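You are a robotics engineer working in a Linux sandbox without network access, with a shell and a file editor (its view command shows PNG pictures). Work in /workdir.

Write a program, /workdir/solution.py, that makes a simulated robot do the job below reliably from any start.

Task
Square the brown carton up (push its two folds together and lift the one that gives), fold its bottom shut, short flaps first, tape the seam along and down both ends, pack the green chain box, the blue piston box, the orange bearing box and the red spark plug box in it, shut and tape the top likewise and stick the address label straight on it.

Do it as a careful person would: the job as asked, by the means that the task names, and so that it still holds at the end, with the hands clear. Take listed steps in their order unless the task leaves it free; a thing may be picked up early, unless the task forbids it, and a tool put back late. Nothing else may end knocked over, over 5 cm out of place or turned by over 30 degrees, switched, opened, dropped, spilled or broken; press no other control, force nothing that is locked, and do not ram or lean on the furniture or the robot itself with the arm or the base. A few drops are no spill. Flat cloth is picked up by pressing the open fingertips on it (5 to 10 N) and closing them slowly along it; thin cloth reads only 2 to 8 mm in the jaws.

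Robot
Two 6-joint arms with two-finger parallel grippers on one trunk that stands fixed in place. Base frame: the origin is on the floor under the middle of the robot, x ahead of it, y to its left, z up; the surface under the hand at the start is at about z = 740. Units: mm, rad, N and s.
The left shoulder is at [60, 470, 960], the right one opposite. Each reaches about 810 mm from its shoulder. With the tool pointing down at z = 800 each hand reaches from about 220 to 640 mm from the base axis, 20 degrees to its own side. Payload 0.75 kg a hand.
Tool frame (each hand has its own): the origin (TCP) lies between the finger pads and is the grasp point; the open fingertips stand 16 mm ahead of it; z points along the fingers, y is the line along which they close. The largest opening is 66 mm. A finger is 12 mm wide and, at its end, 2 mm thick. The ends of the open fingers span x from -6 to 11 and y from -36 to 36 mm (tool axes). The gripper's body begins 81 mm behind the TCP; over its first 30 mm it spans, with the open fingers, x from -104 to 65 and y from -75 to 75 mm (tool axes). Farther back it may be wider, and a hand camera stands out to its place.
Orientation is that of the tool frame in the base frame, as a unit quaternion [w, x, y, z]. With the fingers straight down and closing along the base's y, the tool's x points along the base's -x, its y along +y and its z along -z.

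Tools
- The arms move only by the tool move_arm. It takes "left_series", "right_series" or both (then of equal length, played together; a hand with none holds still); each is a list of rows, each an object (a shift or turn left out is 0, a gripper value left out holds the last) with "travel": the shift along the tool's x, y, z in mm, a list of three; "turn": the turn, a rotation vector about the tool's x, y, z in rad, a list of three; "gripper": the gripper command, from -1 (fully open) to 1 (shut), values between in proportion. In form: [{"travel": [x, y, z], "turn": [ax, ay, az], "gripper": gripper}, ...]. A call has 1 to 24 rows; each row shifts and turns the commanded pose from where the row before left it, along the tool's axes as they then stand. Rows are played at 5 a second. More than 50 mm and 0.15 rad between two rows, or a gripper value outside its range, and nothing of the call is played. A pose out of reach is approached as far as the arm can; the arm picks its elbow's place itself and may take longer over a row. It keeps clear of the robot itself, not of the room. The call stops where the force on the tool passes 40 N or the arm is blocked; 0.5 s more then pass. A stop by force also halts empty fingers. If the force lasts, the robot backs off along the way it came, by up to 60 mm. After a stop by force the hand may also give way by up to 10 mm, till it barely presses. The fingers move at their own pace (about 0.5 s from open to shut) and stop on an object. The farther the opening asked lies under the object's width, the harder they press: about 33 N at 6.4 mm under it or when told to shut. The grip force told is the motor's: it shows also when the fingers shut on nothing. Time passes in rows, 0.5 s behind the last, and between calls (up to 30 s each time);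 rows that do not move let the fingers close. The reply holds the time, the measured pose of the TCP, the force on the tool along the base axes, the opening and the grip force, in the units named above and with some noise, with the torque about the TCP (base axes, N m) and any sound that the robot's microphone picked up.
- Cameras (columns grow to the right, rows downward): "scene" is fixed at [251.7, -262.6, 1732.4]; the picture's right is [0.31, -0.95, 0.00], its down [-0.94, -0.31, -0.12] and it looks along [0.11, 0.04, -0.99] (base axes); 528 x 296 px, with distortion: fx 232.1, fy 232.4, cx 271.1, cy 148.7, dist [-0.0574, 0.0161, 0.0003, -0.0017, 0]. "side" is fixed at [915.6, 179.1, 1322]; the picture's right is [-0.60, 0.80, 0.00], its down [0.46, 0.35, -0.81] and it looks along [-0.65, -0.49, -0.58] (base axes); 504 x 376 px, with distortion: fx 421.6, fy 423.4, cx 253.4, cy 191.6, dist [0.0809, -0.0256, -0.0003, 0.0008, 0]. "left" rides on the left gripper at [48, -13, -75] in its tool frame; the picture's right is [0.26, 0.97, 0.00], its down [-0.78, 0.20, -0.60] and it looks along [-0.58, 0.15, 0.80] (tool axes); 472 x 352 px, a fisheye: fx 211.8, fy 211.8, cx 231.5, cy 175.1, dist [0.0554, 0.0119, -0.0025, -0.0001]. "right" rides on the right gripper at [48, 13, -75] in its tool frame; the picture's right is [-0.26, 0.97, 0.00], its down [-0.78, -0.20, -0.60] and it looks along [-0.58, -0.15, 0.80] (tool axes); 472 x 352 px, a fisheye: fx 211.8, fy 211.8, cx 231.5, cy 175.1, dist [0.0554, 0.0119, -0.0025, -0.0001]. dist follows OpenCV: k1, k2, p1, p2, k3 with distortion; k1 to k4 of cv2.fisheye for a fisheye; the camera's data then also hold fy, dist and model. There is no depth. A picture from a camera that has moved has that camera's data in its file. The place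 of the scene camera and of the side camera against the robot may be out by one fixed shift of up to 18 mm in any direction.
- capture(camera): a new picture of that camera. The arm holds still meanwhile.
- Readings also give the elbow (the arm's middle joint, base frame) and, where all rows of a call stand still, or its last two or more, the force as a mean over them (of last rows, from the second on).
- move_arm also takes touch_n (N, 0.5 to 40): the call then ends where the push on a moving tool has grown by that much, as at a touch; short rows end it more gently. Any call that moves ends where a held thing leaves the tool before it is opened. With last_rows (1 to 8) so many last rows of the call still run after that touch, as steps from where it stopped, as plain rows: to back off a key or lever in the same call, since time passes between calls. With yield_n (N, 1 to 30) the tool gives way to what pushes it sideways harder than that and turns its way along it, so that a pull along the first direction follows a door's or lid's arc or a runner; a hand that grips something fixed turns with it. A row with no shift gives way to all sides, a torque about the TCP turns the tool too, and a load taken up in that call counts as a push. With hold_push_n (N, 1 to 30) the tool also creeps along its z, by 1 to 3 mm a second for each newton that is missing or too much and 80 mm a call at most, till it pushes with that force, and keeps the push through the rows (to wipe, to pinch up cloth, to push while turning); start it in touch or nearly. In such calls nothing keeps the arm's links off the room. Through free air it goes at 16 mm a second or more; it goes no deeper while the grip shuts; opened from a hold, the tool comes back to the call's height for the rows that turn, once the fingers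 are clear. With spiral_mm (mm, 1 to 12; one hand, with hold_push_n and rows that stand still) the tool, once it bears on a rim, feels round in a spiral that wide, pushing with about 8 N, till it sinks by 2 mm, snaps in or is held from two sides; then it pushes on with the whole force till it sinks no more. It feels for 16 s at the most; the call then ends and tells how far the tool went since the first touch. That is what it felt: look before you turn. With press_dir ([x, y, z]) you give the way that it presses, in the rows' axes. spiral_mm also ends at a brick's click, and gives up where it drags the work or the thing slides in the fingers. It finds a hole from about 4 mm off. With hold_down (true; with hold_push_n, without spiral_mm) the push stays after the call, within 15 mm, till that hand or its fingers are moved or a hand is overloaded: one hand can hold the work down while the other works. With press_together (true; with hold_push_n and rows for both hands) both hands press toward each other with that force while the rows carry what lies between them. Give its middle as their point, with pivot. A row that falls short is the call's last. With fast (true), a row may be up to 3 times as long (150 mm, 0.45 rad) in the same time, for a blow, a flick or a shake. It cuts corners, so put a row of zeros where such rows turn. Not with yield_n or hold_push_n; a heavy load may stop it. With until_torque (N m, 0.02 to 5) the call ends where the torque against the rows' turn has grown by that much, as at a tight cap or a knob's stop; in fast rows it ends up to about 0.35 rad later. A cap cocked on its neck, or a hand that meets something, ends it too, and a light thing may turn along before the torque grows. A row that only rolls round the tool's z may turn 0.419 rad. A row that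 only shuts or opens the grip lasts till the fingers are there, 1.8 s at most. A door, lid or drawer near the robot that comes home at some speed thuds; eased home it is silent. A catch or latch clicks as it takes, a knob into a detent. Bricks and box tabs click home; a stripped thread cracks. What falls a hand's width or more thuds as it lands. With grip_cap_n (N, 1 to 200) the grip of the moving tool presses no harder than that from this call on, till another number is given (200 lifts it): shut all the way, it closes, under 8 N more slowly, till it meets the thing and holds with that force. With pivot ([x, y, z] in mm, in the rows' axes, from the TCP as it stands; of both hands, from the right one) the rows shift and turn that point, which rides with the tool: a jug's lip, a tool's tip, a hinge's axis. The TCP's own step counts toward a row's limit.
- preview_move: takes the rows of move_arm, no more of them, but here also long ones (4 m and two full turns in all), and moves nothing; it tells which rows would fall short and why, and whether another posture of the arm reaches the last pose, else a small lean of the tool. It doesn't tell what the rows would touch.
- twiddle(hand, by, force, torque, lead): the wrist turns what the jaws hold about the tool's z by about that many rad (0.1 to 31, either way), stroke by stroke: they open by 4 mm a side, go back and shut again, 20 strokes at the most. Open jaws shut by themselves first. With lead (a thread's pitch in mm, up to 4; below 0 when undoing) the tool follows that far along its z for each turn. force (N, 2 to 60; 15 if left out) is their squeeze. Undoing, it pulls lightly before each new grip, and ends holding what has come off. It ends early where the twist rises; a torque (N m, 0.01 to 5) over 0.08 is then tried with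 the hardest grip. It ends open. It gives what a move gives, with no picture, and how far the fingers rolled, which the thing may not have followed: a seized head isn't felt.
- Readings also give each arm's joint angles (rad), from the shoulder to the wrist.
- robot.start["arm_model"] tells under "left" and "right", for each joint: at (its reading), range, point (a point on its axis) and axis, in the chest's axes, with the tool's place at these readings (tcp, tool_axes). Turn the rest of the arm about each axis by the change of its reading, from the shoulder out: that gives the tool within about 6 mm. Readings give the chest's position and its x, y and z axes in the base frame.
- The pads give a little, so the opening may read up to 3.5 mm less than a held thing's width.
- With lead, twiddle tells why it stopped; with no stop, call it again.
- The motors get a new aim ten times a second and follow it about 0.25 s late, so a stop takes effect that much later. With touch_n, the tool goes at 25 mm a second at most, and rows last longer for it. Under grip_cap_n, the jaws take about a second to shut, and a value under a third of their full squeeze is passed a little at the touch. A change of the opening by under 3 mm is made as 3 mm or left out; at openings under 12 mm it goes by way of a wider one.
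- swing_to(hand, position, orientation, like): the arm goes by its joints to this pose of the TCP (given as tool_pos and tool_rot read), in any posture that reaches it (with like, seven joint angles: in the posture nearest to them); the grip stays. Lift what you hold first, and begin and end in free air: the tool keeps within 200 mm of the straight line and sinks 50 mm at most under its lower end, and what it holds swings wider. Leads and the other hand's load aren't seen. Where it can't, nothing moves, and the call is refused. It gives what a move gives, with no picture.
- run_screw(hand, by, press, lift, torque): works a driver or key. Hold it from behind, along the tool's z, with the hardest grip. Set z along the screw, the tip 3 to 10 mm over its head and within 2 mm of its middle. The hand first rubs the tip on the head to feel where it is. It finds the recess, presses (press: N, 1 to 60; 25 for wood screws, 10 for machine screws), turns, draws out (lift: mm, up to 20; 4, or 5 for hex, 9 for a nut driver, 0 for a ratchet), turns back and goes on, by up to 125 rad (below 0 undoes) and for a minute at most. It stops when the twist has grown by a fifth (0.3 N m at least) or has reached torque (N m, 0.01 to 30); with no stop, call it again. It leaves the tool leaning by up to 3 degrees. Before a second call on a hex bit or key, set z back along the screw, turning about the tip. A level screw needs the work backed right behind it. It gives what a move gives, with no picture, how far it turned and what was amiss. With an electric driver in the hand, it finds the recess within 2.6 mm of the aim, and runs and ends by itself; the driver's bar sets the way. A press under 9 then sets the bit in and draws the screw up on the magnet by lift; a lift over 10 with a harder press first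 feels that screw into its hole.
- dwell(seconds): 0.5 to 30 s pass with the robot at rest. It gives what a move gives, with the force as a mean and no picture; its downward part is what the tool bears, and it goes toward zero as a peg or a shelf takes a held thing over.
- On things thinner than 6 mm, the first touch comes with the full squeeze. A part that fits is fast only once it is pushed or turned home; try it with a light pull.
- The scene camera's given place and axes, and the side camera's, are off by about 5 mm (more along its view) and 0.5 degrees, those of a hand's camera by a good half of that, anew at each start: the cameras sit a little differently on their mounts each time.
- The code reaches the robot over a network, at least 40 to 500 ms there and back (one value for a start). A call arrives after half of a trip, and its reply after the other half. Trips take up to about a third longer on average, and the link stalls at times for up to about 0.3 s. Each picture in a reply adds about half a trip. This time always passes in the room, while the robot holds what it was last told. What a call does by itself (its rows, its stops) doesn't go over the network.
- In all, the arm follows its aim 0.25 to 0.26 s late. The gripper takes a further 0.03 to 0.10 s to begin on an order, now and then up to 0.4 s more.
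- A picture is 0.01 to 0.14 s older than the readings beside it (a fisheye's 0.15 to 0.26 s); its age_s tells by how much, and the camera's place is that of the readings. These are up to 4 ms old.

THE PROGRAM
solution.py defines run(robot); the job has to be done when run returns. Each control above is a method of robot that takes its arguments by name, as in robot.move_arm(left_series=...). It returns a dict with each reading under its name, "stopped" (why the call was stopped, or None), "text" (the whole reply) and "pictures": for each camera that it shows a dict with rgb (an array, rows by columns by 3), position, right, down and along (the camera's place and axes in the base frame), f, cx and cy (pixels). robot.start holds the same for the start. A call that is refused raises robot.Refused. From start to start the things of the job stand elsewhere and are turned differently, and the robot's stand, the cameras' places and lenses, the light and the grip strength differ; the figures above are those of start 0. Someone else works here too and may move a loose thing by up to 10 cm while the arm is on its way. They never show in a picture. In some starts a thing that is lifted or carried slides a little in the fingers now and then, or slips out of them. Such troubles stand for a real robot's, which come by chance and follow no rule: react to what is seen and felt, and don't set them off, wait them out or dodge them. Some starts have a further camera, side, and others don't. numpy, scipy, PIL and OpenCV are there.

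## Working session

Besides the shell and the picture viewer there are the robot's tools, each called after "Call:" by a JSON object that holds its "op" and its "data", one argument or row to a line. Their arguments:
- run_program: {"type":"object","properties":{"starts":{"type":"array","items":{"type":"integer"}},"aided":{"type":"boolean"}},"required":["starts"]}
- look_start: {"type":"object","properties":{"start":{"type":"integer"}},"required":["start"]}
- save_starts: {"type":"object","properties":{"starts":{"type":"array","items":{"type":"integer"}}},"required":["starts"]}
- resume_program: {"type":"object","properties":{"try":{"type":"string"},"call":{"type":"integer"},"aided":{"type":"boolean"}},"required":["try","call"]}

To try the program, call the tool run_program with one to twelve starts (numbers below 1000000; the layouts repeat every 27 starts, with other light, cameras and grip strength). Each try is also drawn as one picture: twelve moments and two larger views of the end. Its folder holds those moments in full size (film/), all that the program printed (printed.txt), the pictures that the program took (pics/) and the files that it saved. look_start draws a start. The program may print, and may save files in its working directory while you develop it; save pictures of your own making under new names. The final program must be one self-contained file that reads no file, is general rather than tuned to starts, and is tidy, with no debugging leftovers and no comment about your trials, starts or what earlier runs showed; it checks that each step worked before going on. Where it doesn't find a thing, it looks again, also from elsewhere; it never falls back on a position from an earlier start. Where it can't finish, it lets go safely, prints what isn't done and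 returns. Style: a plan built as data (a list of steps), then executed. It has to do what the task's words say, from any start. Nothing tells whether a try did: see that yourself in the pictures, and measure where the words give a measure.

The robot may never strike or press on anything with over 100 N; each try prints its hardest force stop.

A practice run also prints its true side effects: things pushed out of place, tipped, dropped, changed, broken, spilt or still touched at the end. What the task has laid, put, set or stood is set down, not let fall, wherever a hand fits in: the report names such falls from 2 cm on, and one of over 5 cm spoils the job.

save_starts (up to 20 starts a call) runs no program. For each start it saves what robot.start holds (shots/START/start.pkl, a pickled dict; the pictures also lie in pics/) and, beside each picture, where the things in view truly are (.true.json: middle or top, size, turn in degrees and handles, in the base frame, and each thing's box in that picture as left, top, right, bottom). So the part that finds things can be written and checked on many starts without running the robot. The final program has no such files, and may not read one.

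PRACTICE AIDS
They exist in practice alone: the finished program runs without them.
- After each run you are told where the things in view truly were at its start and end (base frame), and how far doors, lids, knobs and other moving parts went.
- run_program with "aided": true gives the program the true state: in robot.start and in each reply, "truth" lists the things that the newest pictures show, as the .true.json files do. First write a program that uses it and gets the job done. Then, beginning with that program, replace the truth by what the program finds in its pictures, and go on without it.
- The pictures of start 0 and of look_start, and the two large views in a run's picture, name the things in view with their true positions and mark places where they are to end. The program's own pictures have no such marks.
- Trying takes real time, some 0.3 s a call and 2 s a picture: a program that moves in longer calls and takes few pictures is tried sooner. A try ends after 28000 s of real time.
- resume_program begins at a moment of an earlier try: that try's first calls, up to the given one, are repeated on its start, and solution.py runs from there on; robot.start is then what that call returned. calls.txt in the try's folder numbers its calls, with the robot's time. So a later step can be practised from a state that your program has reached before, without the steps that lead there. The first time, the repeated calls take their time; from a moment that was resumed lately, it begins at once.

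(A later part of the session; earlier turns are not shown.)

```bash
cd /workdir; ls; ls dev dev/src; wc -l dev/src/*
```

```text
dev
pics
runs
shots
solution.py
start0
v
dev:
__pycache__
bot.py
build
c48.pkl
cal.pkl
cal.py
dry.py
dry2.py
ed.py
exp_flip.py
give.py
harness.py
ident.py
ident2.py
l
lay.pkl
lay.py
lib.py
map.py
mklay.py
off.py
ref.pkl
ref.py
s
src
sum
survey_test.py
t
t1.py
t2.py
t3.py
t4.py
t5.py
t6.py
t7.py
t8.py
truecam.pkl
truecam.py
util.py
vis.py

dev/src:
1_geometry.py
2_arm.py
3_view.py
4_things.py
5_carton.py
6_room.py
7_steps.py
8_plan.py
  167 dev/src/1_geometry.py
  238 dev/src/2_arm.py
  288 dev/src/3_view.py
  136 dev/src/4_things.py
   76 dev/src/5_carton.py
  247 dev/src/6_room.py
  739 dev/src/7_steps.py
   69 dev/src/8_plan.py
 1960 total
```

```bash
cd /workdir; cat dev/src/1_*.py dev/src/2_*.py
```

```text
"""Makes up a flat carton, packs four boxes in it, tapes it shut and labels it.

Units are mm and N. Angles are in degrees, except joint angles, which are in rad.
A pose is a 4 x 4 matrix in the base frame; a solid is a (pose, half sizes) pair.
"""
import heapq
from collections import Counter, namedtuple
from dataclasses import dataclass, field, replace
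from itertools import combinations, islice, product

import cv2
import numpy as np
from scipy.optimize import least_squares
from scipy.spatial.transform import Rotation

X, Y, Z = np.eye(3)
NONE = np.zeros(3)
TABLE = 740.0


class Trouble(Exception):
    """Something did not turn out as intended."""


def require(condition, complaint):
    if not condition:
        raise Trouble(complaint)


# ---------------------------------------------------------------- geometry

def sin(a):
    return np.sin(np.radians(a))


def cos(a):
    return np.cos(np.radians(a))


def wrap(a, period=360):
    return (a + period / 2) % period - period / 2


def norm(v):
    return np.linalg.norm(v, axis=-1)


def unit(v):
    v = np.asarray(v, float)
    return v / (norm(v)[..., None] + 1e-12)


def cross(a, b):
    return np.array([a[1] * b[2] - a[2] * b[1], a[2] * b[0] - a[0] * b[2], a[0] * b[1] - a[1] * b[0]])


def heading(a):
    return np.array([cos(a), sin(a), 0.0])


def bearing(v):
    return np.degrees(np.arctan2(v[1], v[0]))


def rx(a):
    c, s = cos(a), sin(a)
    return np.array([[1, 0, 0], [0, c, -s], [0, s, c]])


def ry(a):
    c, s = cos(a), sin(a)
    return np.array([[c, 0, s], [0, 1, 0], [-s, 0, c]])


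def rz(a):
    c, s = cos(a), sin(a)
    return np.array([[c, -s, 0], [s, c, 0], [0, 0, 1]])


def rotvec(R):
    return Rotation.from_matrix(R).as_rotvec()


def pose(p=NONE, R=np.eye(3)):
    T = np.eye(4)
    T[:3, :3], T[:3, 3] = R, p
    return T


def nudge(v):
    """The pose of a small shift and a rotation vector."""
    return pose(v[:3], Rotation.from_rotvec(v[3:]).as_matrix())


def inverse(T):
    return pose(-T[:3, :3].T @ T[:3, 3], T[:3, :3].T)


def apply(T, points):
    return np.asarray(points, float) @ T[:3, :3].T + T[:3, 3]


def shift(T, d):
    return pose(T[:3, 3] + d, T[:3, :3])


def about(point, R):
    return pose(point, R) @ pose(-np.asarray(point, float))


def between(A, B, k):
    turn = Rotation.from_rotvec(rotvec(A[:3, :3].T @ B[:3, :3]) * k).as_matrix()
    return pose(A[:3, 3] * (1 - k) + B[:3, 3] * k, A[:3, :3] @ turn)


def apart(A, B):
    """How far two poses lie apart, in mm and in rad."""
    return norm(A[:3, 3] - B[:3, 3]), np.arccos(np.clip((np.sum(A[:3, :3] * B[:3, :3]) - 1) / 2, -1, 1))


def axes(z, x=None, y=None):
    """The orientation with this z axis, and its x or y axis as near as can be to the one given."""
    z = unit(z)
    x = np.asarray(cross(y, z) if x is None else x, float)
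    x = unit(x - z * (x @ z))
    return np.column_stack([x, cross(z, x), z])


def leaning(toward, tilt):
    """Where the fingers point when the hand leans from the vertical toward a level direction."""
    return -toward * sin(tilt) - Z * cos(tilt)


def tip(point, z, x=None, y=None):
    """The tool pose that has the fingertips at a point."""
    R = axes(z, x, y)
    return pose(np.asarray(point, float) - 16 * R[:, 2], R)


def solid(T, low, high):
    low, high = np.array(low, float), np.array(high, float)
    return T @ pose((low + high) / 2), np.abs(high - low) / 2


def gaps(balls, solids):
    """The least distance from each ball (x, y, z, radius) to any of the solids."""
    least = np.full(balls.shape[:-1], 999.0)
    for T, half in solids:
        out = np.abs((balls[..., :3] - T[:3, 3]) @ T[:3, :3]) - half
        least = np.minimum(least, norm(np.maximum(out, 0)) + np.minimum(out.max(-1), 0))
    return least - balls[..., 3]


def moved(T, balls):
    return np.column_stack([apply(T, balls[:, :3]), balls[:, 3]])


def filling(solids, step=30):
    """Balls that roughly fill the solids."""
    balls = []
    for T, half in solids:
        r = min(max(half.min(), 6), step)
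        lines = [np.linspace(r - h, h - r, 2 + int(2 * (h - r) / step)) if h > r + 1 else [0] for h in half]
        balls += [(*apply(T, p), r) for p in product(*lines)]
    return np.array(balls)


# ---------------------------------------------------------------- the arms

LOW = np.array([-3.054, -1.815, 0.035, -3.054, 0.10, -3.054])
HIGH = np.array([3.054, 1.2217, 3.1067, 3.054, 2.199, 3.054])
FLANGE = np.array([[0, 0, 1.0], [0, 1, 0], [-1, 0, 0]])
UPPER_ARM, FOREARM, HAND = np.array([60, 0, 300.0]), 300.0, 200.0
STICKING = np.array([5.0, 11.5, 10.0, 4.0, 2.5, 5.0]) / 1000  # rad by which a moving joint trails
GIVE = np.array([13.0, 4.0, 3.7, 12.0, 4.5, 12.0]) / 1e6  # rad per N mm
OPEN = 66.0

# The hand as balls in the tool frame; a finger's y is counted from its pad.
FINGER = np.array([(x, r, z, r) for z, r, xs in ((12, 3, (-1, 6)), (0, 4, (-3, 9)), (-16, 6, (-4, 12)),
                                                 (-38, 9, (-5, 16)), (-60, 12, (-6, 20))) for x in xs], float)
PALM = np.array([(x, y, -93, 13) for x in (-17, 17) for y in (-62, -31, 0, 31, 62)]
                + [(46, 0, -82, 19), (-82, 0, -110, 24), (-50, 0, -120, 24),
                   (0, 0, -130, 38), (0, 0, -165, 36), (0, 0, -200, 36)], float)
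TIPS = 2 * len(FINGER)

Aim = namedtuple("Aim", "pose push", defaults=[NONE])
Load = namedtuple("Load", "balls weight centre nose", defaults=[np.zeros((0, 4)), 0.0, NONE, NONE])


class Arm:
    """One arm's kinematics and state. Joint angles are true ones: the reading plus the zero error."""

    def __init__(self, name, start):
        self.name = name
        self.side = 1 if name == "right" else -1
        self.shoulder = np.array([60, -470 * self.side, 960.0])
        self.zero = np.zeros(6)
        self.load = Load()
        self.softness, self.lessons = np.array([0.35, 0.7]), [(0.01, 0, 0.0035), (0, 0.01, 0.007)]
        self.read(start)
        self.opening = self.width
        self.mount = inverse(self.told) @ camera_pose(start["pictures"][name])
        self.blind = np.zeros(np.shape(start["pictures"][name]["rgb"])[:2], bool)
        self.table_tones = NONE
        self.restart()

    def read(self, reply):
        w, *v = reply[self.name + "_tool_rot"]
        self.told = pose(reply[self.name + "_tool_pos"], Rotation.from_quat([*v, w]).as_matrix())
        self.reading = np.delete(np.array(reply[self.name + "_joint angles"], float), 2)
        self.width = reply[self.name + "_grip_width"]

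    def restart(self):
        """Takes the measured pose as the commanded one, as the robot does after a stop."""
        self.command, self.order, self.aim = self.told, self.reading, self.reading + self.zero
        self.sense, self.push = np.zeros(6), NONE

    @property
    def goal(self):
        return self.forward(self.aim)

    @property
    def at(self):
        return self.forward(self.reading + self.zero)

    @property
    def miss(self):
        """By how much the tool is off its goal."""
        return self.at[:3, 3] - self.goal[:3, 3]

    def chain(self, q):
        """The tool's pose, and a point on and the direction of each joint's axis."""
        s, a = self.side, np.degrees(q)
        waist = rz(s * a[0])
        elbow = self.shoulder + waist @ ry(a[1]) @ UPPER_ARM
        forearm = waist @ ry(a[1] + a[2] - 90)
        wrist = elbow + FOREARM * forearm[:, 0]
        rolled = forearm @ rx(s * a[3])
        hand = rolled @ ry(a[4]) @ rx(s * a[5])
        points = [self.shoulder, self.shoulder, elbow, wrist, wrist, wrist]
        directions = [s * Z, waist[:, 1], waist[:, 1], s * forearm[:, 0], rolled[:, 1], s * hand[:, 0]]
        return pose(wrist + HAND * hand[:, 0], hand @ FLANGE), points, directions

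    def forward(self, q):
        return self.chain(q)[0]

    def solve(self, T):
        """The joint angles for a tool pose, elbow up and wrist bent down; None if there are none."""
        w = T[:3, 3] - HAND * T[:3, 2] - self.shoulder
        d, upper, s = norm(w), norm(UPPER_ARM), self.side
        if not 120 < d < upper + FOREARM - 2:
            return None
        waist, rise = np.arctan2(w[1], w[0]), np.arcsin(w[2] / d)
        up = rise + np.arccos((upper ** 2 + d * d - FOREARM ** 2) / (2 * upper * d))
        fore = rise - np.arccos((FOREARM ** 2 + d * d - upper ** 2) / (2 * FOREARM * d))
        lift = np.arctan2(UPPER_ARM[2], UPPER_ARM[0]) - up
        M = (rz(np.degrees(waist)) @ ry(-np.degrees(fore))).T @ T[:3, :3] @ FLANGE.T
        q = np.array([s * waist, lift, np.pi / 2 - lift - fore, s * np.arctan2(M[1, 0], -M[2, 0]),
                      np.arccos(np.clip(M[0, 0], -1, 1)), s * np.arctan2(M[0, 1], M[0, 2])])
        return q if self.slack(q) > 0 else None

    def slack(self, q):
        """How far the joints are from their ends, in rad."""
        return min((q - self.zero - LOW).min(), (HIGH - q + self.zero).min())

    def yielding(self, q, sense, push):
        """By how much the joints fall short of their order at q: by sag, by friction, and under load and push."""
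        T, points, directions = self.chain(q)
        R, load = T[:3, :3], self.load
        upper, fore, hand = points[2] - points[1], points[3] - points[2], 100 * R[:, 2] - 12 * R[:, 0]
        weights = [NONE, 44 * upper + 44 * fore + 33 * hand, 30 * (fore + hand), 70 * hand, 56 * hand, 60 * hand]
        force = push + load.weight * Z
        torque = cross(R @ load.nose, push) + cross(R @ load.centre, load.weight * Z)
        sag = [cross(a, w)[2] / 1e6 for a, w in zip(directions, weights)]
        strain = [a @ (cross(T[:3, 3] - p, force) + torque) for p, a in zip(points, directions)]
        return np.array([sag, STICKING * sense, GIVE * strain])

    def order_for(self, q, sense, push):
        """What the soft joints must be told so that they come to rest at q."""
        return q - self.zero + [*self.softness, 1] @ self.yielding(q, sense, push)

    def learn(self):
        """Fits this arm's sag and friction anew, after a move through free air."""
        sag, friction, strain = self.yielding(self.aim, self.sense, self.push)
        self.lessons += list(zip(sag, friction, self.order - self.reading - strain))[:3]
        table = np.array(self.lessons)
        self.softness = np.linalg.lstsq(table[:, :2], table[:, 2], rcond=None)[0].clip(0, 1.3)

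    def balls(self, q, opening=None, load=None):
        """The arm as balls: the fingers first, then the rest of the hand, the links and the load."""
        T, points, _ = self.chain(q)
        finger = FINGER + [0, (self.opening if opening is None else opening) / 2, 0, 0]
        links = [(*(a + (b - a) * k), 30) for a, b, ks in ((points[3], points[2], np.linspace(0.15, 1, 6)),
                                                           (points[2], points[1], (0.2, 0.4, 0.6))) for k in ks]
        hand = np.vstack([finger, finger * [1, -1, 1, 1], PALM])
        return np.vstack([moved(T, hand), links, moved(T, (load or self.load).balls)])


def clearance(a, b):
    """The least distance between two sets of balls."""
    return (norm(a[:, None, :3] - b[None, :, :3]) - a[:, None, 3] - b[None, :, 3]).min()


def as_aims(way):
    way = way if isinstance(way, list) else [way]
    return [a if isinstance(a, Aim) else Aim(a) for a in way]


def subdivide(ways, step, turn):
    """Cuts the arms' ways, which are of equal length, into equally many short steps."""
    fine = {arm: way[:1] for arm, way in ways.items()}
    for i in range(1, len(next(iter(ways.values())))):
        legs = {arm: way[i - 1:i + 1] for arm, way in ways.items()}
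        rows = max(max(*np.divide(apart(a.pose, b.pose), (step, turn)), norm(a.push - b.push) / 4, 1)
                   for a, b in legs.values())
        rows = int(np.ceil(rows - 1e-6))
        for arm, (a, b) in legs.items():
            fine[arm] += [Aim(between(a.pose, b.pose, k), a.push + (b.push - a.push) * k)
                          for k in np.arange(1, rows + 1) / rows]
    return fine


class Rig:
    """Moves the two arms and takes pictures."""

    def __init__(self, robot):
        self.robot = robot
        self.left, self.right = self.arms = Arm("left", robot.start), Arm("right", robot.start)
        self.sounds = []

    def other(self, arm):
        return self.left if arm is self.right else self.right

    def take(self, reply):
        for arm in self.arms:
            arm.read(reply)
        for line in reply["text"].splitlines():
            if "heard:" in line:
                self.sounds += line.split("heard:")[1].replace(",", " ").split()
        return reply

    def play(self, paths, grips=None, settle=1):
        """Takes the arms through lists of (joint angles, push); grips are openings in mm."""
        grips, tracks = grips or {}, {}
        length = max([len(path) for path in paths.values()], default=0) + settle
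        for arm in (a for a in self.arms if a in paths or a in grips):
            path = paths.get(arm) or [(arm.aim, arm.push)]
            q, sense = arm.aim, arm.sense
            tracks[arm] = [(q, sense, arm.push, arm.order, arm.command)]
            for following, push in path + path[-1:] * (length - len(path)):
                q, sense = following, np.clip(sense + (following - q) / 0.002, -1, 1)
                order = arm.order_for(q, sense, push)
                tracks[arm].append((q, sense, push, order, arm.forward(order)))
            arm.opening = grips.get(arm, arm.opening)
        i = 0
        while i < length:
            if any(np.greater(apart(t[i][4], t[i + 1][4]), (48, 0.145)).any() for t in tracks.values()):
                for arm, track in tracks.items():
                    middle = [(a + b) / 2 for a, b in zip(track[i][:4], track[i + 1][:4])]
                    track.insert(i + 1, (*middle, arm.forward(middle[3])))
                length += 1
            else:
                i += 1
        for first in range(0, length, 24):
            self.send({arm: track[first:first + 25] for arm, track in tracks.items()}, grips)

    def send(self, tracks, grips):
        series = {}
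        for arm, track in tracks.items():
            grip = {"gripper": float(1 - 2 * grips[arm] / OPEN)} if arm in grips else {}
            steps = [inverse(a[4]) @ b[4] for a, b in zip(track, track[1:])]
            series[arm.name + "_series"] = [
                {"travel": d[:3, 3].tolist(), "turn": rotvec(d[:3, :3]).tolist(), **grip} for d in steps]
        reply = self.take(self.robot.move_arm(**series))
        for arm, track in tracks.items():
            arm.aim, arm.sense, arm.push, arm.order, arm.command = track[-1]
        if reply["stopped"] or "out of reach" in reply["text"]:
            for arm in tracks:
                arm.restart()
            raise Trouble("a move ended early (%s)" % (reply["stopped"] or "out of reach"))

    def move(self, ways, grips=None, step=12, turn=0.11, settle=1):
        """Takes the tools along straight lines through poses, or through aims that also push."""
        ways = {arm: [Aim(arm.goal, arm.push)] + as_aims(way) for arm, way in ways.items()}
        paths = {arm: [(arm.solve(a.pose), a.push) for a in way[1:]]
                 for arm, way in subdivide(ways, step, turn).items()}
        for arm, path in paths.items():
            qs = [arm.aim] + [q for q, _ in path]
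            if any(q is None for q in qs) or np.abs(np.diff(qs, axis=0)).max() > 1:
                raise Trouble("the %s arm cannot follow its way" % arm.name)
        self.play(paths, grips, settle)

    def grip(self, grips):
        self.play({}, grips, settle=2)
        for arm in grips:
            arm.opening = arm.width

    def slide(self, offsets, **manner):
        """Shifts the tools and ends their push."""
        self.move({arm: shift(arm.goal, offset) for arm, offset in offsets.items()}, **manner)

    def look(self, arm):
        return View(self.robot.capture(camera=arm.name)["pictures"][arm.name], arm, self.other(arm))
```

```bash
cd /workdir; cat dev/src/3_*.py dev/src/4_*.py dev/src/5_*.py
```

```text
# ---------------------------------------------------------------- pictures

def camera_pose(picture):
    R = np.column_stack([picture["right"], picture["down"], picture["along"]])
    return pose(picture["position"], Rotation.from_matrix(R).as_matrix())


def sample(image, pixels):
    """The image's values at any array of pixel places; zero outside it."""
    flat = np.asarray(pixels, np.float32).reshape(-1, 2)
    padded = np.pad(flat, ((0, -len(flat) % 512), (0, 0))).reshape(-1, 512, 2)
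    values = cv2.remap(image, padded, None, cv2.INTER_LINEAR).reshape(padded.shape[0] * 512, -1)
    return values[:len(flat)].reshape(pixels.shape[:-1] + image.shape[2:])


def disc(radius):
    return cv2.getStructuringElement(cv2.MORPH_ELLIPSE, (2 * radius + 1, 2 * radius + 1))


def ramp(value, zero, one):
    return np.clip((value - zero) / (one - zero), 0, 1)


def level_grid(x, y, z, step):
    """The points of a level plane, x along the rows and y along the columns."""
    xs, ys = np.arange(*x, step), np.arange(*y, step)
    return np.stack(np.broadcast_arrays(xs[:, None], ys[None, :], float(z)), -1)


# What a pixel looks like, from the logs of its red and blue shares and its brightness against the table's.
LOOKS = {
    "foreign": lambda r, b, v: ramp(np.hypot(r, b), 0.05, 0.25),
    "green": lambda r, b, v: ramp(r, -0.24, -0.4) * ramp(b, 0.33, 0.24),
    "blue": lambda r, b, v: ramp(r, -0.26, -0.4) * ramp(b, 0.34, 0.46),
    "orange": lambda r, b, v: ramp(b, -0.04, -0.2),
    "red": lambda r, b, v: ramp(r, 0.1, 0.6) * ramp(b, -0.05, 0.08),
    "white": lambda r, b, v: ramp(np.hypot(r + 0.21, b - 0.3), 0.2, 0.1) * ramp(v, -0.2, 0.4),
    "grey": lambda r, b, v: ramp(np.hypot(r + 0.23, b - 0.35), 0.22, 0.12) * ramp(v, 0.15, -0.15),
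    "ink": lambda r, b, v: ramp(cv2.morphologyEx(v, cv2.MORPH_BLACKHAT, disc(5)), 0.08, 0.5)
    * ramp(cv2.dilate(np.hypot(r, b), disc(4)), 0.3, 0.18),
    "crack": lambda r, b, v: ramp(cv2.morphologyEx(v, cv2.MORPH_BLACKHAT, disc(4)), 0, 0.5),
    "shade": lambda r, b, v: 3 * np.dstack([r, b, v]),
}


class View:
    """A picture from a hand's fisheye camera. Its pose follows the arm's calibration."""

    def __init__(self, picture, arm, other):
        self.arm, self.reading = arm, arm.reading
        self.focal = np.array([picture["f"], picture["fy"]])
        self.centre = np.array([picture["cx"], picture["cy"]])
        self.lens = np.array(picture["dist"])
        logs = np.log(cv2.GaussianBlur(np.asarray(picture["rgb"], np.float32), (0, 0), 0.7) + 8)
        self.tones = np.dstack([logs[..., 0] - logs[..., 1], logs[..., 2] - logs[..., 1], logs.mean(2)])
        self.hiding = other.balls(other.reading + other.zero)
        self.known = {}
        self.update()

    def update(self):
        """Works out the camera's pose, and which pixels show the room rather than the robot."""
        self.pose = self.arm.forward(self.reading + self.arm.zero) @ self.arm.mount
        self.eye = self.pose[:3, 3]
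        free = np.pad(~self.arm.blind[3:-3, 3:-3], 3).astype(np.uint8)
        for ball in self.hiding:
            radius = (ball[3] + 6) / norm(ball[:3] - self.eye) * self.focal[0]
            cv2.circle(free, tuple(int(c) for c in self.project(ball[:3]).clip(-999, 999)), int(radius), 0, -1)
        self.free = free * np.uint8(255)

    def looks(self, kind):
            channels = [np.ascontiguousarray(c) for c in np.moveaxis(self.tones - self.arm.table_tones, 2, 0)]
            self.known[kind] = LOOKS[kind](*channels).astype(np.float32)
        return self.known[kind]

    def shows(self, pixels):
        return sample(self.free, pixels) == 255

    def project(self, points):
        Q = (points - self.eye) @ self.pose[:3, :3]
        r = np.hypot(Q[..., 0], Q[..., 1]) + 1e-9
        angle = np.minimum(np.arctan2(r, Q[..., 2]), 1.9)
        return Q[..., :2] * (angle * self.stretch(angle) / r)[..., None] * self.focal + self.centre

    def stretch(self, angle):
        k, a = self.lens, angle * angle
        return 1 + a * (k[0] + a * (k[1] + a * (k[2] + a * k[3])))

    def rays(self, pixels):
        """The directions of pixels, in the camera's frame."""
        m = (pixels - self.centre) / self.focal
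        angle = r = norm(m) + 1e-9
        for _ in range(12):
            angle = r / self.stretch(angle)
        return np.concatenate([m * (np.sin(angle) / r)[..., None], np.cos(angle)[..., None]], -1)


def learn_camera(arm, views):
    """Learns which pixels the open hand covers, and the table's colour as this camera gives it."""
    views = [view for view in views if view.arm is arm]
    dark = [(view.tones[..., 2] < 4.55) & (norm(view.tones[..., :2]) < 0.25) for view in views]
    hand = cv2.morphologyEx(np.all(dark, 0).astype(np.uint8), cv2.MORPH_CLOSE, disc(4))
    arm.blind = cv2.dilate(cv2.morphologyEx(hand, cv2.MORPH_OPEN, disc(1)), disc(3)) > 0
    tones = []
    for view in views:
        view.update()
        pixels = view.project(level_grid((370, 560), (-600, 300), TABLE, 8))
        tones.append(sample(view.tones, pixels)[view.shows(pixels)])
    arm.table_tones = np.median(np.vstack(tones), 0)


def from_above(views, kinds, grid):
    """How much each point of a grid looks like each kind; near views count most, unseen points not at all."""
    totals, weights = dict.fromkeys(kinds, 0), 0.01
    for view in views:
        pixels = view.project(grid)
        weight = view.shows(pixels) * (300 / norm(grid - view.eye)) ** 5
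        weights = weights + weight
        for kind in totals:
            totals[kind] = totals[kind] + weight * sample(view.looks(kind), pixels)
    return {kind: (total / weights).astype(np.float32) for kind, total in totals.items()}


def spot(views, zones, height, x, y, turns, step=2.5, taken=()):
    """Where on the table a pattern fits best, and how well. A zone is (kind, weight, x range, y range)."""
    size = int(max(np.hypot(np.abs(xs).max(), np.abs(ys).max()) for _, _, xs, ys in zones) / step) + 1
    border = np.array([-size, size]) * step
    grid = level_grid(x + border, y + border, TABLE + height, step)
    maps = from_above(views, [zone[0] for zone in zones], grid)
    grid = grid[size:-size, size:-size]
    barred = gaps(np.dstack([grid, np.zeros(grid.shape[:2])]), taken) < 5
    offsets = level_grid(border + [0, step / 2], border + [0, step / 2], 0, step)
    best = -np.inf, None
    for turn in turns:
        local, kernels = offsets @ rz(turn), dict.fromkeys(maps, 0)
        for kind, weight, *ranges in zones:
            inside = np.prod([ramp(np.minimum(local[..., i] - low, high - local[..., i]), -step / 2, step / 2)
                              for i, (low, high) in enumerate(ranges)], 0)
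            kernels[kind] = kernels[kind] + weight * inside / inside.sum()
        score = sum(cv2.filter2D(maps[kind], -1, kernel.astype(np.float32)) for kind, kernel in kernels.items())
        score = score[size:-size, size:-size] - 9 * barred
        if score.max() > best[0]:
            best = score.max(), pose(grid.reshape(-1, 3)[score.argmax()] - height * Z, rz(turn))
    return best


def edges(solids, step=6):
    """Points along the edges of the solids, and the edges' directions. Card has no thickness here."""
    points, directions = [], []
    for T, half in solids:
        half = np.where(half < 2.5, 0, half)
        for axis in np.flatnonzero(half):
            along, count = np.eye(3)[axis], int(2 * half[axis] / step) + 1
            line = np.outer(np.linspace(-1, 1, count + 2)[1:-1] * half[axis], along)
            for corner in {tuple(half * signs * (1 - along) + 0.0) for signs in product((-1, 1), repeat=3)}:
                points.append(apply(T, line + corner))
                directions.append(np.tile(T[:3, axis], (count, 1)))
    points, directions = np.vstack(points), np.vstack(directions)
    first = np.unique(np.round(points / 3), axis=0, return_index=True)[1]
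    return points[first], directions[first]


def hidden(points, eye, solids):
    """Which points cannot be seen from the eye for the solids."""
    covered = np.zeros(len(points), bool)
    for T, half in solids:
        half, start = np.maximum(half - 2, 0.01), apply(inverse(T), points)
        way = unit(apply(inverse(T), eye) - start) + 1e-9
        a, b = (-half - start) / way, (half - start) / way
        covered |= np.minimum(np.maximum(a, b).min(1), norm(points - eye)) > np.maximum(np.minimum(a, b).max(1), 4)
    return covered


class Outline:
    """The edges of something as the views should show them, to be tried at small shifts and turns."""

    def __init__(self, views, kind, lines, solids):
        self.kind, self.parts = kind, []
        points, directions = lines
        self.middle = points.mean(0)
        for view in views:
            pixels = view.project(points)
            seen = ~hidden(points, view.eye, solids) & view.shows(pixels)
            if seen.any():
                along = view.project(points[seen] + directions[seen]) - pixels[seen]
                self.parts.append((view, points[seen], unit(along)[:, ::-1] * [-1, 1], norm(along)))
        self.length = sum(part[3].sum() for part in self.parts)

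    def placing(self, x, y, turn):
        return shift(about(self.middle, rz(turn)), (x, y, 0))

    def contrast(self, placings, blur):
        """The mean contrast across the edges, from 0 to 1, for each of the placings."""
        total, placings = np.zeros(len(placings)), np.array(placings)
        for view, points, across, weights in self.parts:
            pixels = view.project(points @ placings[:, :3, :3].transpose(0, 2, 1) + placings[:, None, :3, 3])
            image = cv2.GaussianBlur(view.looks(self.kind), (0, 0), 0.6 * blur)
            step = sample(image, pixels + blur * across) - sample(image, pixels - blur * across)
            step = norm(step) if step.ndim == 3 else np.abs(step)
            total += (step / (step + 0.3) * view.shows(pixels)) @ weights
        return total / (self.length + 1)

    def fit(self, spread, placing=None):
        """The placing, within a spread of its three figures, that lays the edges best on the pictures."""
        best, spread, placing = np.zeros(3), np.array(spread, float), placing or self.placing
        pattern = np.array(list(product(np.linspace(-1, 1, 7), repeat=3)))
        while spread[0] > 1:
            trials = best + pattern * spread
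            best = trials[self.contrast([placing(*t) for t in trials], np.clip(spread[0] / 4, 1, 3)).argmax()]
            spread *= 0.45
        return placing(*best), self.contrast([placing(*best)], 1.2)[0]


# ---------------------------------------------------------------- calibration

SPREAD = np.r_[np.radians([1.0, 0.8, 1.0, 2.5, 1.8, 2.5]), [2] * 3, [0.005] * 3]


def landmarks(view):
    """Striking spots of a view as seen from above: their places on the table, rays and descriptors."""
    grid = level_grid((150, 850), (-700, 560), TABLE + 12, 1.5)
    pixels = view.project(grid)
    usable = view.shows(pixels) & (norm(grid - view.eye) < 560)
    grey = cv2.GaussianBlur(sample(view.tones, pixels)[..., 2], (0, 0), 0.5)
    grey = np.clip(grey * 110 - 360, 0, 255).astype(np.uint8)
    sift = cv2.SIFT_create(contrastThreshold=0.012, edgeThreshold=8)
    found = sift.detect(grey, cv2.erode(usable.astype(np.uint8), disc(4)))
    upright = {k.pt: cv2.KeyPoint(*k.pt, k.size, 0, k.response, k.octave) for k in found if k.size < 24}
    if len(upright) < 3:
        return None
    spots, descriptors = sift.compute(grey, list(upright.values()))
    places = sample(grid.astype(np.float32), np.array([k.pt for k in spots]))
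    return places, view.rays(view.project(places)), descriptors


class Calibration:
    """Finds the joints' zero errors and the cameras' mounts that make the rays to the same spots meet."""

    def __init__(self, arms, views):
        self.arms, self.views, self.mounts = arms, views, [arm.mount for arm in arms]
        self.errors = np.zeros(2 * len(SPREAD))
        marks, pairs = [landmarks(view) for view in views], []
        for i, j in combinations([i for i, mark in enumerate(marks) if mark], 2):
            (p, a, d), (q, b, e) = marks[i], marks[j]
            unlike = np.sqrt(np.maximum((d * d).sum(1)[:, None] + (e * e).sum(1) - 2 * d @ e.T, 0))
            unlike[norm(p[:, None] - q) > 90] = 500
            pairs += [(i, a[m], j, b[n]) for m, n in enumerate(unlike.argmin(1))
                      if unlike[m, n] < min(0.75 * np.partition(unlike[m], 1)[1], 300) and unlike[:, n].argmin() == m]
        if len(pairs) < 60:
            raise Trouble("the pictures of the table have too little in common")
        self.pairs = [np.array(column) for column in zip(*pairs)]

    def meet(self, errors):
        """For each pair of rays: by how much they miss each other, where they meet, and their parallax."""
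        for arm, mount, part in zip(self.arms, self.mounts, np.split(errors, 2)):
            arm.zero, arm.mount = (part * SPREAD)[:6], mount @ nudge((part * SPREAD)[6:])
        poses = np.array([view.arm.forward(view.reading + view.arm.zero) @ view.arm.mount for view in self.views])
        slopes, feet = [], []
        for numbers, rays in (self.pairs[:2], self.pairs[2:]):
            way = np.einsum("nab,nb->na", poses[numbers, :3, :3], rays)
            slopes.append(way / way[:, 2:])
            feet.append(poses[numbers, :3, 3] + slopes[-1] * (TABLE - poses[numbers, 2:3, 3]))
        parallax, gap = slopes[0] - slopes[1], feet[1] - feet[0]
        rise = (gap * parallax).sum(1) / ((parallax ** 2).sum(1) + 1e-4)
        return np.cross(unit(parallax), gap)[:, 2], feet[0] + slopes[0] * rise[:, None], norm(parallax)

    def refine(self, scales, tops=()):
        """Spots that lie on one of the tops, which are solids, must also come out at its height."""
        for scale in scales:
            miss, points, lever = self.meet(self.errors)
            level, trust = np.full(len(miss), TABLE + 15), np.full(len(miss), scale / 60)
            for T, half in tops:
                on = (np.abs(apply(inverse(T), points) - half * Z) < [half[0], half[1], 6 * scale]).all(1)
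                level[on], trust[on] = T[2, 3] + half[2], 0.7
            astray = (points[:, 2] - points[:, 2].clip(TABLE, TABLE + 80)) * lever
            weight = 1 / (1 + (miss ** 2 + astray ** 2) / (2 * scale) ** 2) / scale

            def residuals(errors):
                miss, points, lever = self.meet(errors)
                return np.r_[miss * weight, (points[:, 2] - level) * lever * weight * trust, errors]
            self.errors = least_squares(residuals, self.errors, max_nfev=6).x
        miss = self.meet(self.errors)[0]
        for view in self.views:
            view.update()
        if np.mean(np.abs(miss) < 3) < 0.45:
            raise Trouble("the pictures of the table do not agree")


# ---------------------------------------------------------------- the things on the table

ANYWHERE = (190, 700), (-660, 380)


@dataclass(eq=False)
class Thing:
    """A rigid thing. Its frame lies on what it stands on; parts are pairs of opposite corners."""
    name: str
    parts: list
    zones: list
    height: float
    turns: np.ndarray
    least: float
    edged: str = None
    haunt: tuple = ANYWHERE
    period: int = 0
    pose: np.ndarray = None
    grasp: np.ndarray = None  # the pose, in its frame, of the tool that holds it

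    def solids(self, T=None):
        return [solid(self.pose if T is None else T, *part) for part in self.parts]

    def lines(self, T):
        return edges(self.solids(T)[:1], 4)

    def find(self, views, reach=None, taken=()):
        """Looks for the thing, within reach of its last place if that is given; tells whether the views show it."""
        area = [(c - reach, c + reach) for c in self.place[:2]] if reach else self.haunt
        score, T = spot(views, self.zones, self.height, *area, self.turns, taken=taken)
        self.score=score
        if score < self.least:
            return False
        if self.edged:
            guesses = [T, self.pose] if reach else [T]
            fits = [Outline(views, self.edged, self.lines(G), self.solids(G) + list(taken)).fit((12, 12, 8))
                    for G in guesses]
            T = max([(contrast, placing @ G) for (placing, contrast), G in zip(fits, guesses)], key=lambda f: f[0])[1]
        if reach and self.period:
            T = T @ pose(R=rz(self.period * round((self.turn - bearing(T[:3, 0])) / self.period)))
        self.pose = T
        return True

    @property
    def place(self):
        return self.pose[:3, 3]

    @property
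    def turn(self):
        return bearing(self.pose[:3, 0])


def rim(kind, weight, x, y, gap, width):
    """Four zones round a rectangle with half sizes x and y."""
    near, far = np.array([x, y]) + gap, np.array([x, y]) + gap + width
    return [(kind, weight / 4, (near[0], far[0]), (-y, y)), (kind, weight / 4, (-far[0], -near[0]), (-y, y)),
            (kind, weight / 4, (-x, x), (near[1], far[1])), (kind, weight / 4, (-x, x), (-far[1], -near[1]))]


def small_box(name, length, width, height):
    x, y, colour = length / 2, width / 2, name.split()[0]
    zones = [(colour, 1.5, (-x, x), (-y, y)), ("foreign", 1, (-x, x), (-y, y)), ("grey", -1, (-x, x), (-y, y)),
             *rim(colour, -2, x, y, 6, 12), *rim("foreign", -1, x, y, 1, 10)]
    period = 90 if length == width else 180
    return Thing(name, [((-x, -y, 0), (x, y, height))], zones, height, np.arange(0, period, 6), 0.6, "foreign",
                 ((190, 700), (-300, 400)), period)


class Gun(Thing):
    """The tape gun on its side: x runs from the handle to the roller."""

    def lines(self, T):
        angles = np.arange(0, 360, 8)
        hub = apply(T, [(35.3, 8.5, 58) + 32 * heading(a) for a in angles])
        points, directions = edges(self.solids(T)[:1], 4)
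        return np.vstack([points, hub]), np.vstack([directions, [heading(a + 90) @ T[:3, :3].T for a in angles]])


def tape_gun():
    parts = [((-153, -28, 14), (-34, -8, 44)), ((-14, -41, 0), (85, 58, 58)), ((85, -62, 2), (153, -15, 56))]
    zones = [("red", 1, (-150, -38), (-28, -8)), ("red", -0.5, (-150, -45), (-48, -36)),
             ("red", -0.5, (-150, -45), (0, 12)), ("red", 1, (10, 60), (-16, 33)),
             ("orange", 0.3, (72, 88), (-12, 28)), ("orange", 0.3, (15, 55), (46, 60))]
    return Gun("tape gun", parts, zones, 52, np.arange(-60, 61, 4), 0.9, "red")


def address_label():
    """The label on its feeder: x runs from the overhanging end to the far end."""
    parts = [((-57, -38, 74.9), (57, 38, 75.1)), ((-33, -60, 0), (85, 60, 74))]
    zones = [("white", 1, (-57, 57), (-38, 38)), ("white", -0.5, (-80, -60), (-38, 38)),
             ("grey", 0.35, (-28, 80), (42, 58)), ("grey", 0.35, (-28, 80), (-58, -42)),
             ("grey", 0.3, (61, 82), (-40, 40))]
    return Thing("address label", parts, zones, 75, np.arange(-60, 61, 4), 0.9, "white")


def flat_carton():
    """x runs from the fold that stays down to the one that gives; the bottom flaps are on the -y side."""
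    zones = [("ink", 0.5, (37, 43), (52, 118)), ("ink", 0.5, (37, 43), (-118, -52)),
             ("ink", 0.15, (-95, 235), (47, 53)), ("ink", 0.15, (-95, 235), (-53, -47)),
             ("ink", 1, (62, 218), (-18, 0)), ("ink", -1, (-90, 28), (-40, 40)),
             ("ink", -0.5, (52, 230), (60, 112)), ("ink", -0.5, (52, 230), (-112, -60)),
             ("foreign", -0.5, (-95, 235), (-115, 115))]
    parts = [((-100, -120, 0), (240, 120, 11))]
    return Thing("flat carton", parts, zones, 11, np.arange(-180, 180, 3), 0.25, "shade")


class Poster(Thing):
    """The leaflet that leans back behind the work place; its frame is at its foot."""

    def solids(self, T=None):
        return [solid(self.pose @ pose(R=ry(18)), (0, -212, 0), (100, 212, 290))]


def poster():
    zones = [("white", 1, (0, 25), (-205, 205)), ("white", -1, (-25, 0), (-205, 205)),
             ("white", -0.3, (0, 20), (220, 260)), ("white", -0.3, (0, 20), (-260, -220))]
    return Poster("leaflet", [], zones, 4, np.arange(-24, 25, 3), 0.25, haunt=((520, 800), (-350, 100)))


def table_edge(views):
    grid = level_grid((150, 460), (-560, 240), TABLE, 3)
    foreign = np.median(from_above(views, ["foreign"], grid)["foreign"], 1)
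    return grid[np.argmax(np.cumsum(foreign - 0.5)), 0, 0]


def table_spots(views, edge):
    """Places where a box may be put down, if nothing of the job lies there; trays stand to the left."""
    grid = level_grid((max(edge + 40, 230), 620), (-340, 360), TABLE, 5)
    foreign = cv2.blur(from_above(views, ["foreign"], grid)["foreign"], (23, 23))
    return grid[::4, ::4][((grid[..., 1] < 190) | (foreign < 0.12))[::4, ::4]]


BOXES = {"green chain box": (90, 50, 22), "blue piston box": (54, 54, 42),
         "orange bearing box": (46, 46, 20), "red spark plug box": (85, 24, 24)}


# ---------------------------------------------------------------- the carton

LONG, SHORT, WALL, FLAP = 203.0, 144.0, 101.0, 70.0
ON_FLAPS, ON_BOTTOM = 168.0, 100.0  # height of the upper hinges while it stands on its top flaps, or upright


@dataclass(frozen=True, eq=False)
class Carton:
    """The opened carton. Its frame lies under its middle, x along the long walls; flap angles count inward."""
    pose: np.ndarray
    shear: float = 90.0
    rim: float = ON_FLAPS
    short: float = 0.0
    long: float = 0.0

    def hinges(self):
        """The frames of the upper hinges of the -y, +x, +y and -x walls, each with y pointing inward."""
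        across = heading(self.shear) * SHORT / 2
        walls = [(-across, 0, 4), (X * LONG / 2, self.shear, 0),
                 (across, 180, 4), (-X * LONG / 2, 180 + self.shear, 0)]
        return [self.pose @ pose(middle + (self.rim + rise) * Z, rz(turn)) for middle, turn, rise in walls]

    def solids(self):
        parts = []
        for hinge, half, angle in zip(self.hinges(), [LONG / 2, SHORT / 2] * 2, [self.long, self.short] * 2):
            parts += [solid(hinge, (-half, -1.5, -self.rim), (half, 1.5, 0)),
                      solid(hinge @ pose(R=rx(-angle)), (3 - half, -1.5, 0), (half - 3, 1.5, FLAP))]
        return parts

    def point(self, x, y, z):
        """A point given in the carton's axes, its height counted from the rim."""
        return apply(self.pose, (x, y, self.rim + z))

    @property
    def along(self):
        return self.pose[:3, 0]

    @property
    def across(self):
        return self.pose[:3, 1]

    def varied(self, **values):
        """The carton in each combination of these figures."""
        return [replace(self, **dict(zip(values, row))) for row in product(*values.values())]


def on_table(x, y, turn):
    return pose((x, y, TABLE), rz(turn))


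def lying(flat, shear):
    """The carton on its side, opened from the flat one's pose to this angle."""
    middle = (SHORT / 2 * cos(shear), FLAP + WALL / 2, 2 + SHORT / 2 * sin(shear))
    return Carton(flat @ pose(middle, rx(90)), shear)


def likeliest(views, cartons, reach, turn):
    """Of these cartons, each shifted and turned a little, the one whose edges the views show best."""
    fits = []
    for carton in cartons:
        outline = Outline(views, "shade", edges(carton.solids(), 8), carton.solids())
        placing, contrast = outline.fit((reach, reach, turn))
        fits.append((replace(carton, pose=placing @ carton.pose), contrast))
    return max(fits, key=lambda fit: fit[1])


def sought(views, carton):
    """The carton at its likeliest place in a wide area."""
    outline = Outline(views, "shade", edges(carton.solids(), 8), carton.solids())
    shifts = range(-128, 129, 8)
    placings = [outline.placing(*trial) for trial in product(shifts, shifts, range(-40, 41, 5))]
    scores = np.concatenate([outline.contrast(part, 3) for part in np.array_split(placings, 40)])
    found = [replace(carton, pose=placings[i] @ carton.pose) for i in np.argsort(-scores)[:12]]
    return likeliest(views, found, 12, 6)[0]
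```

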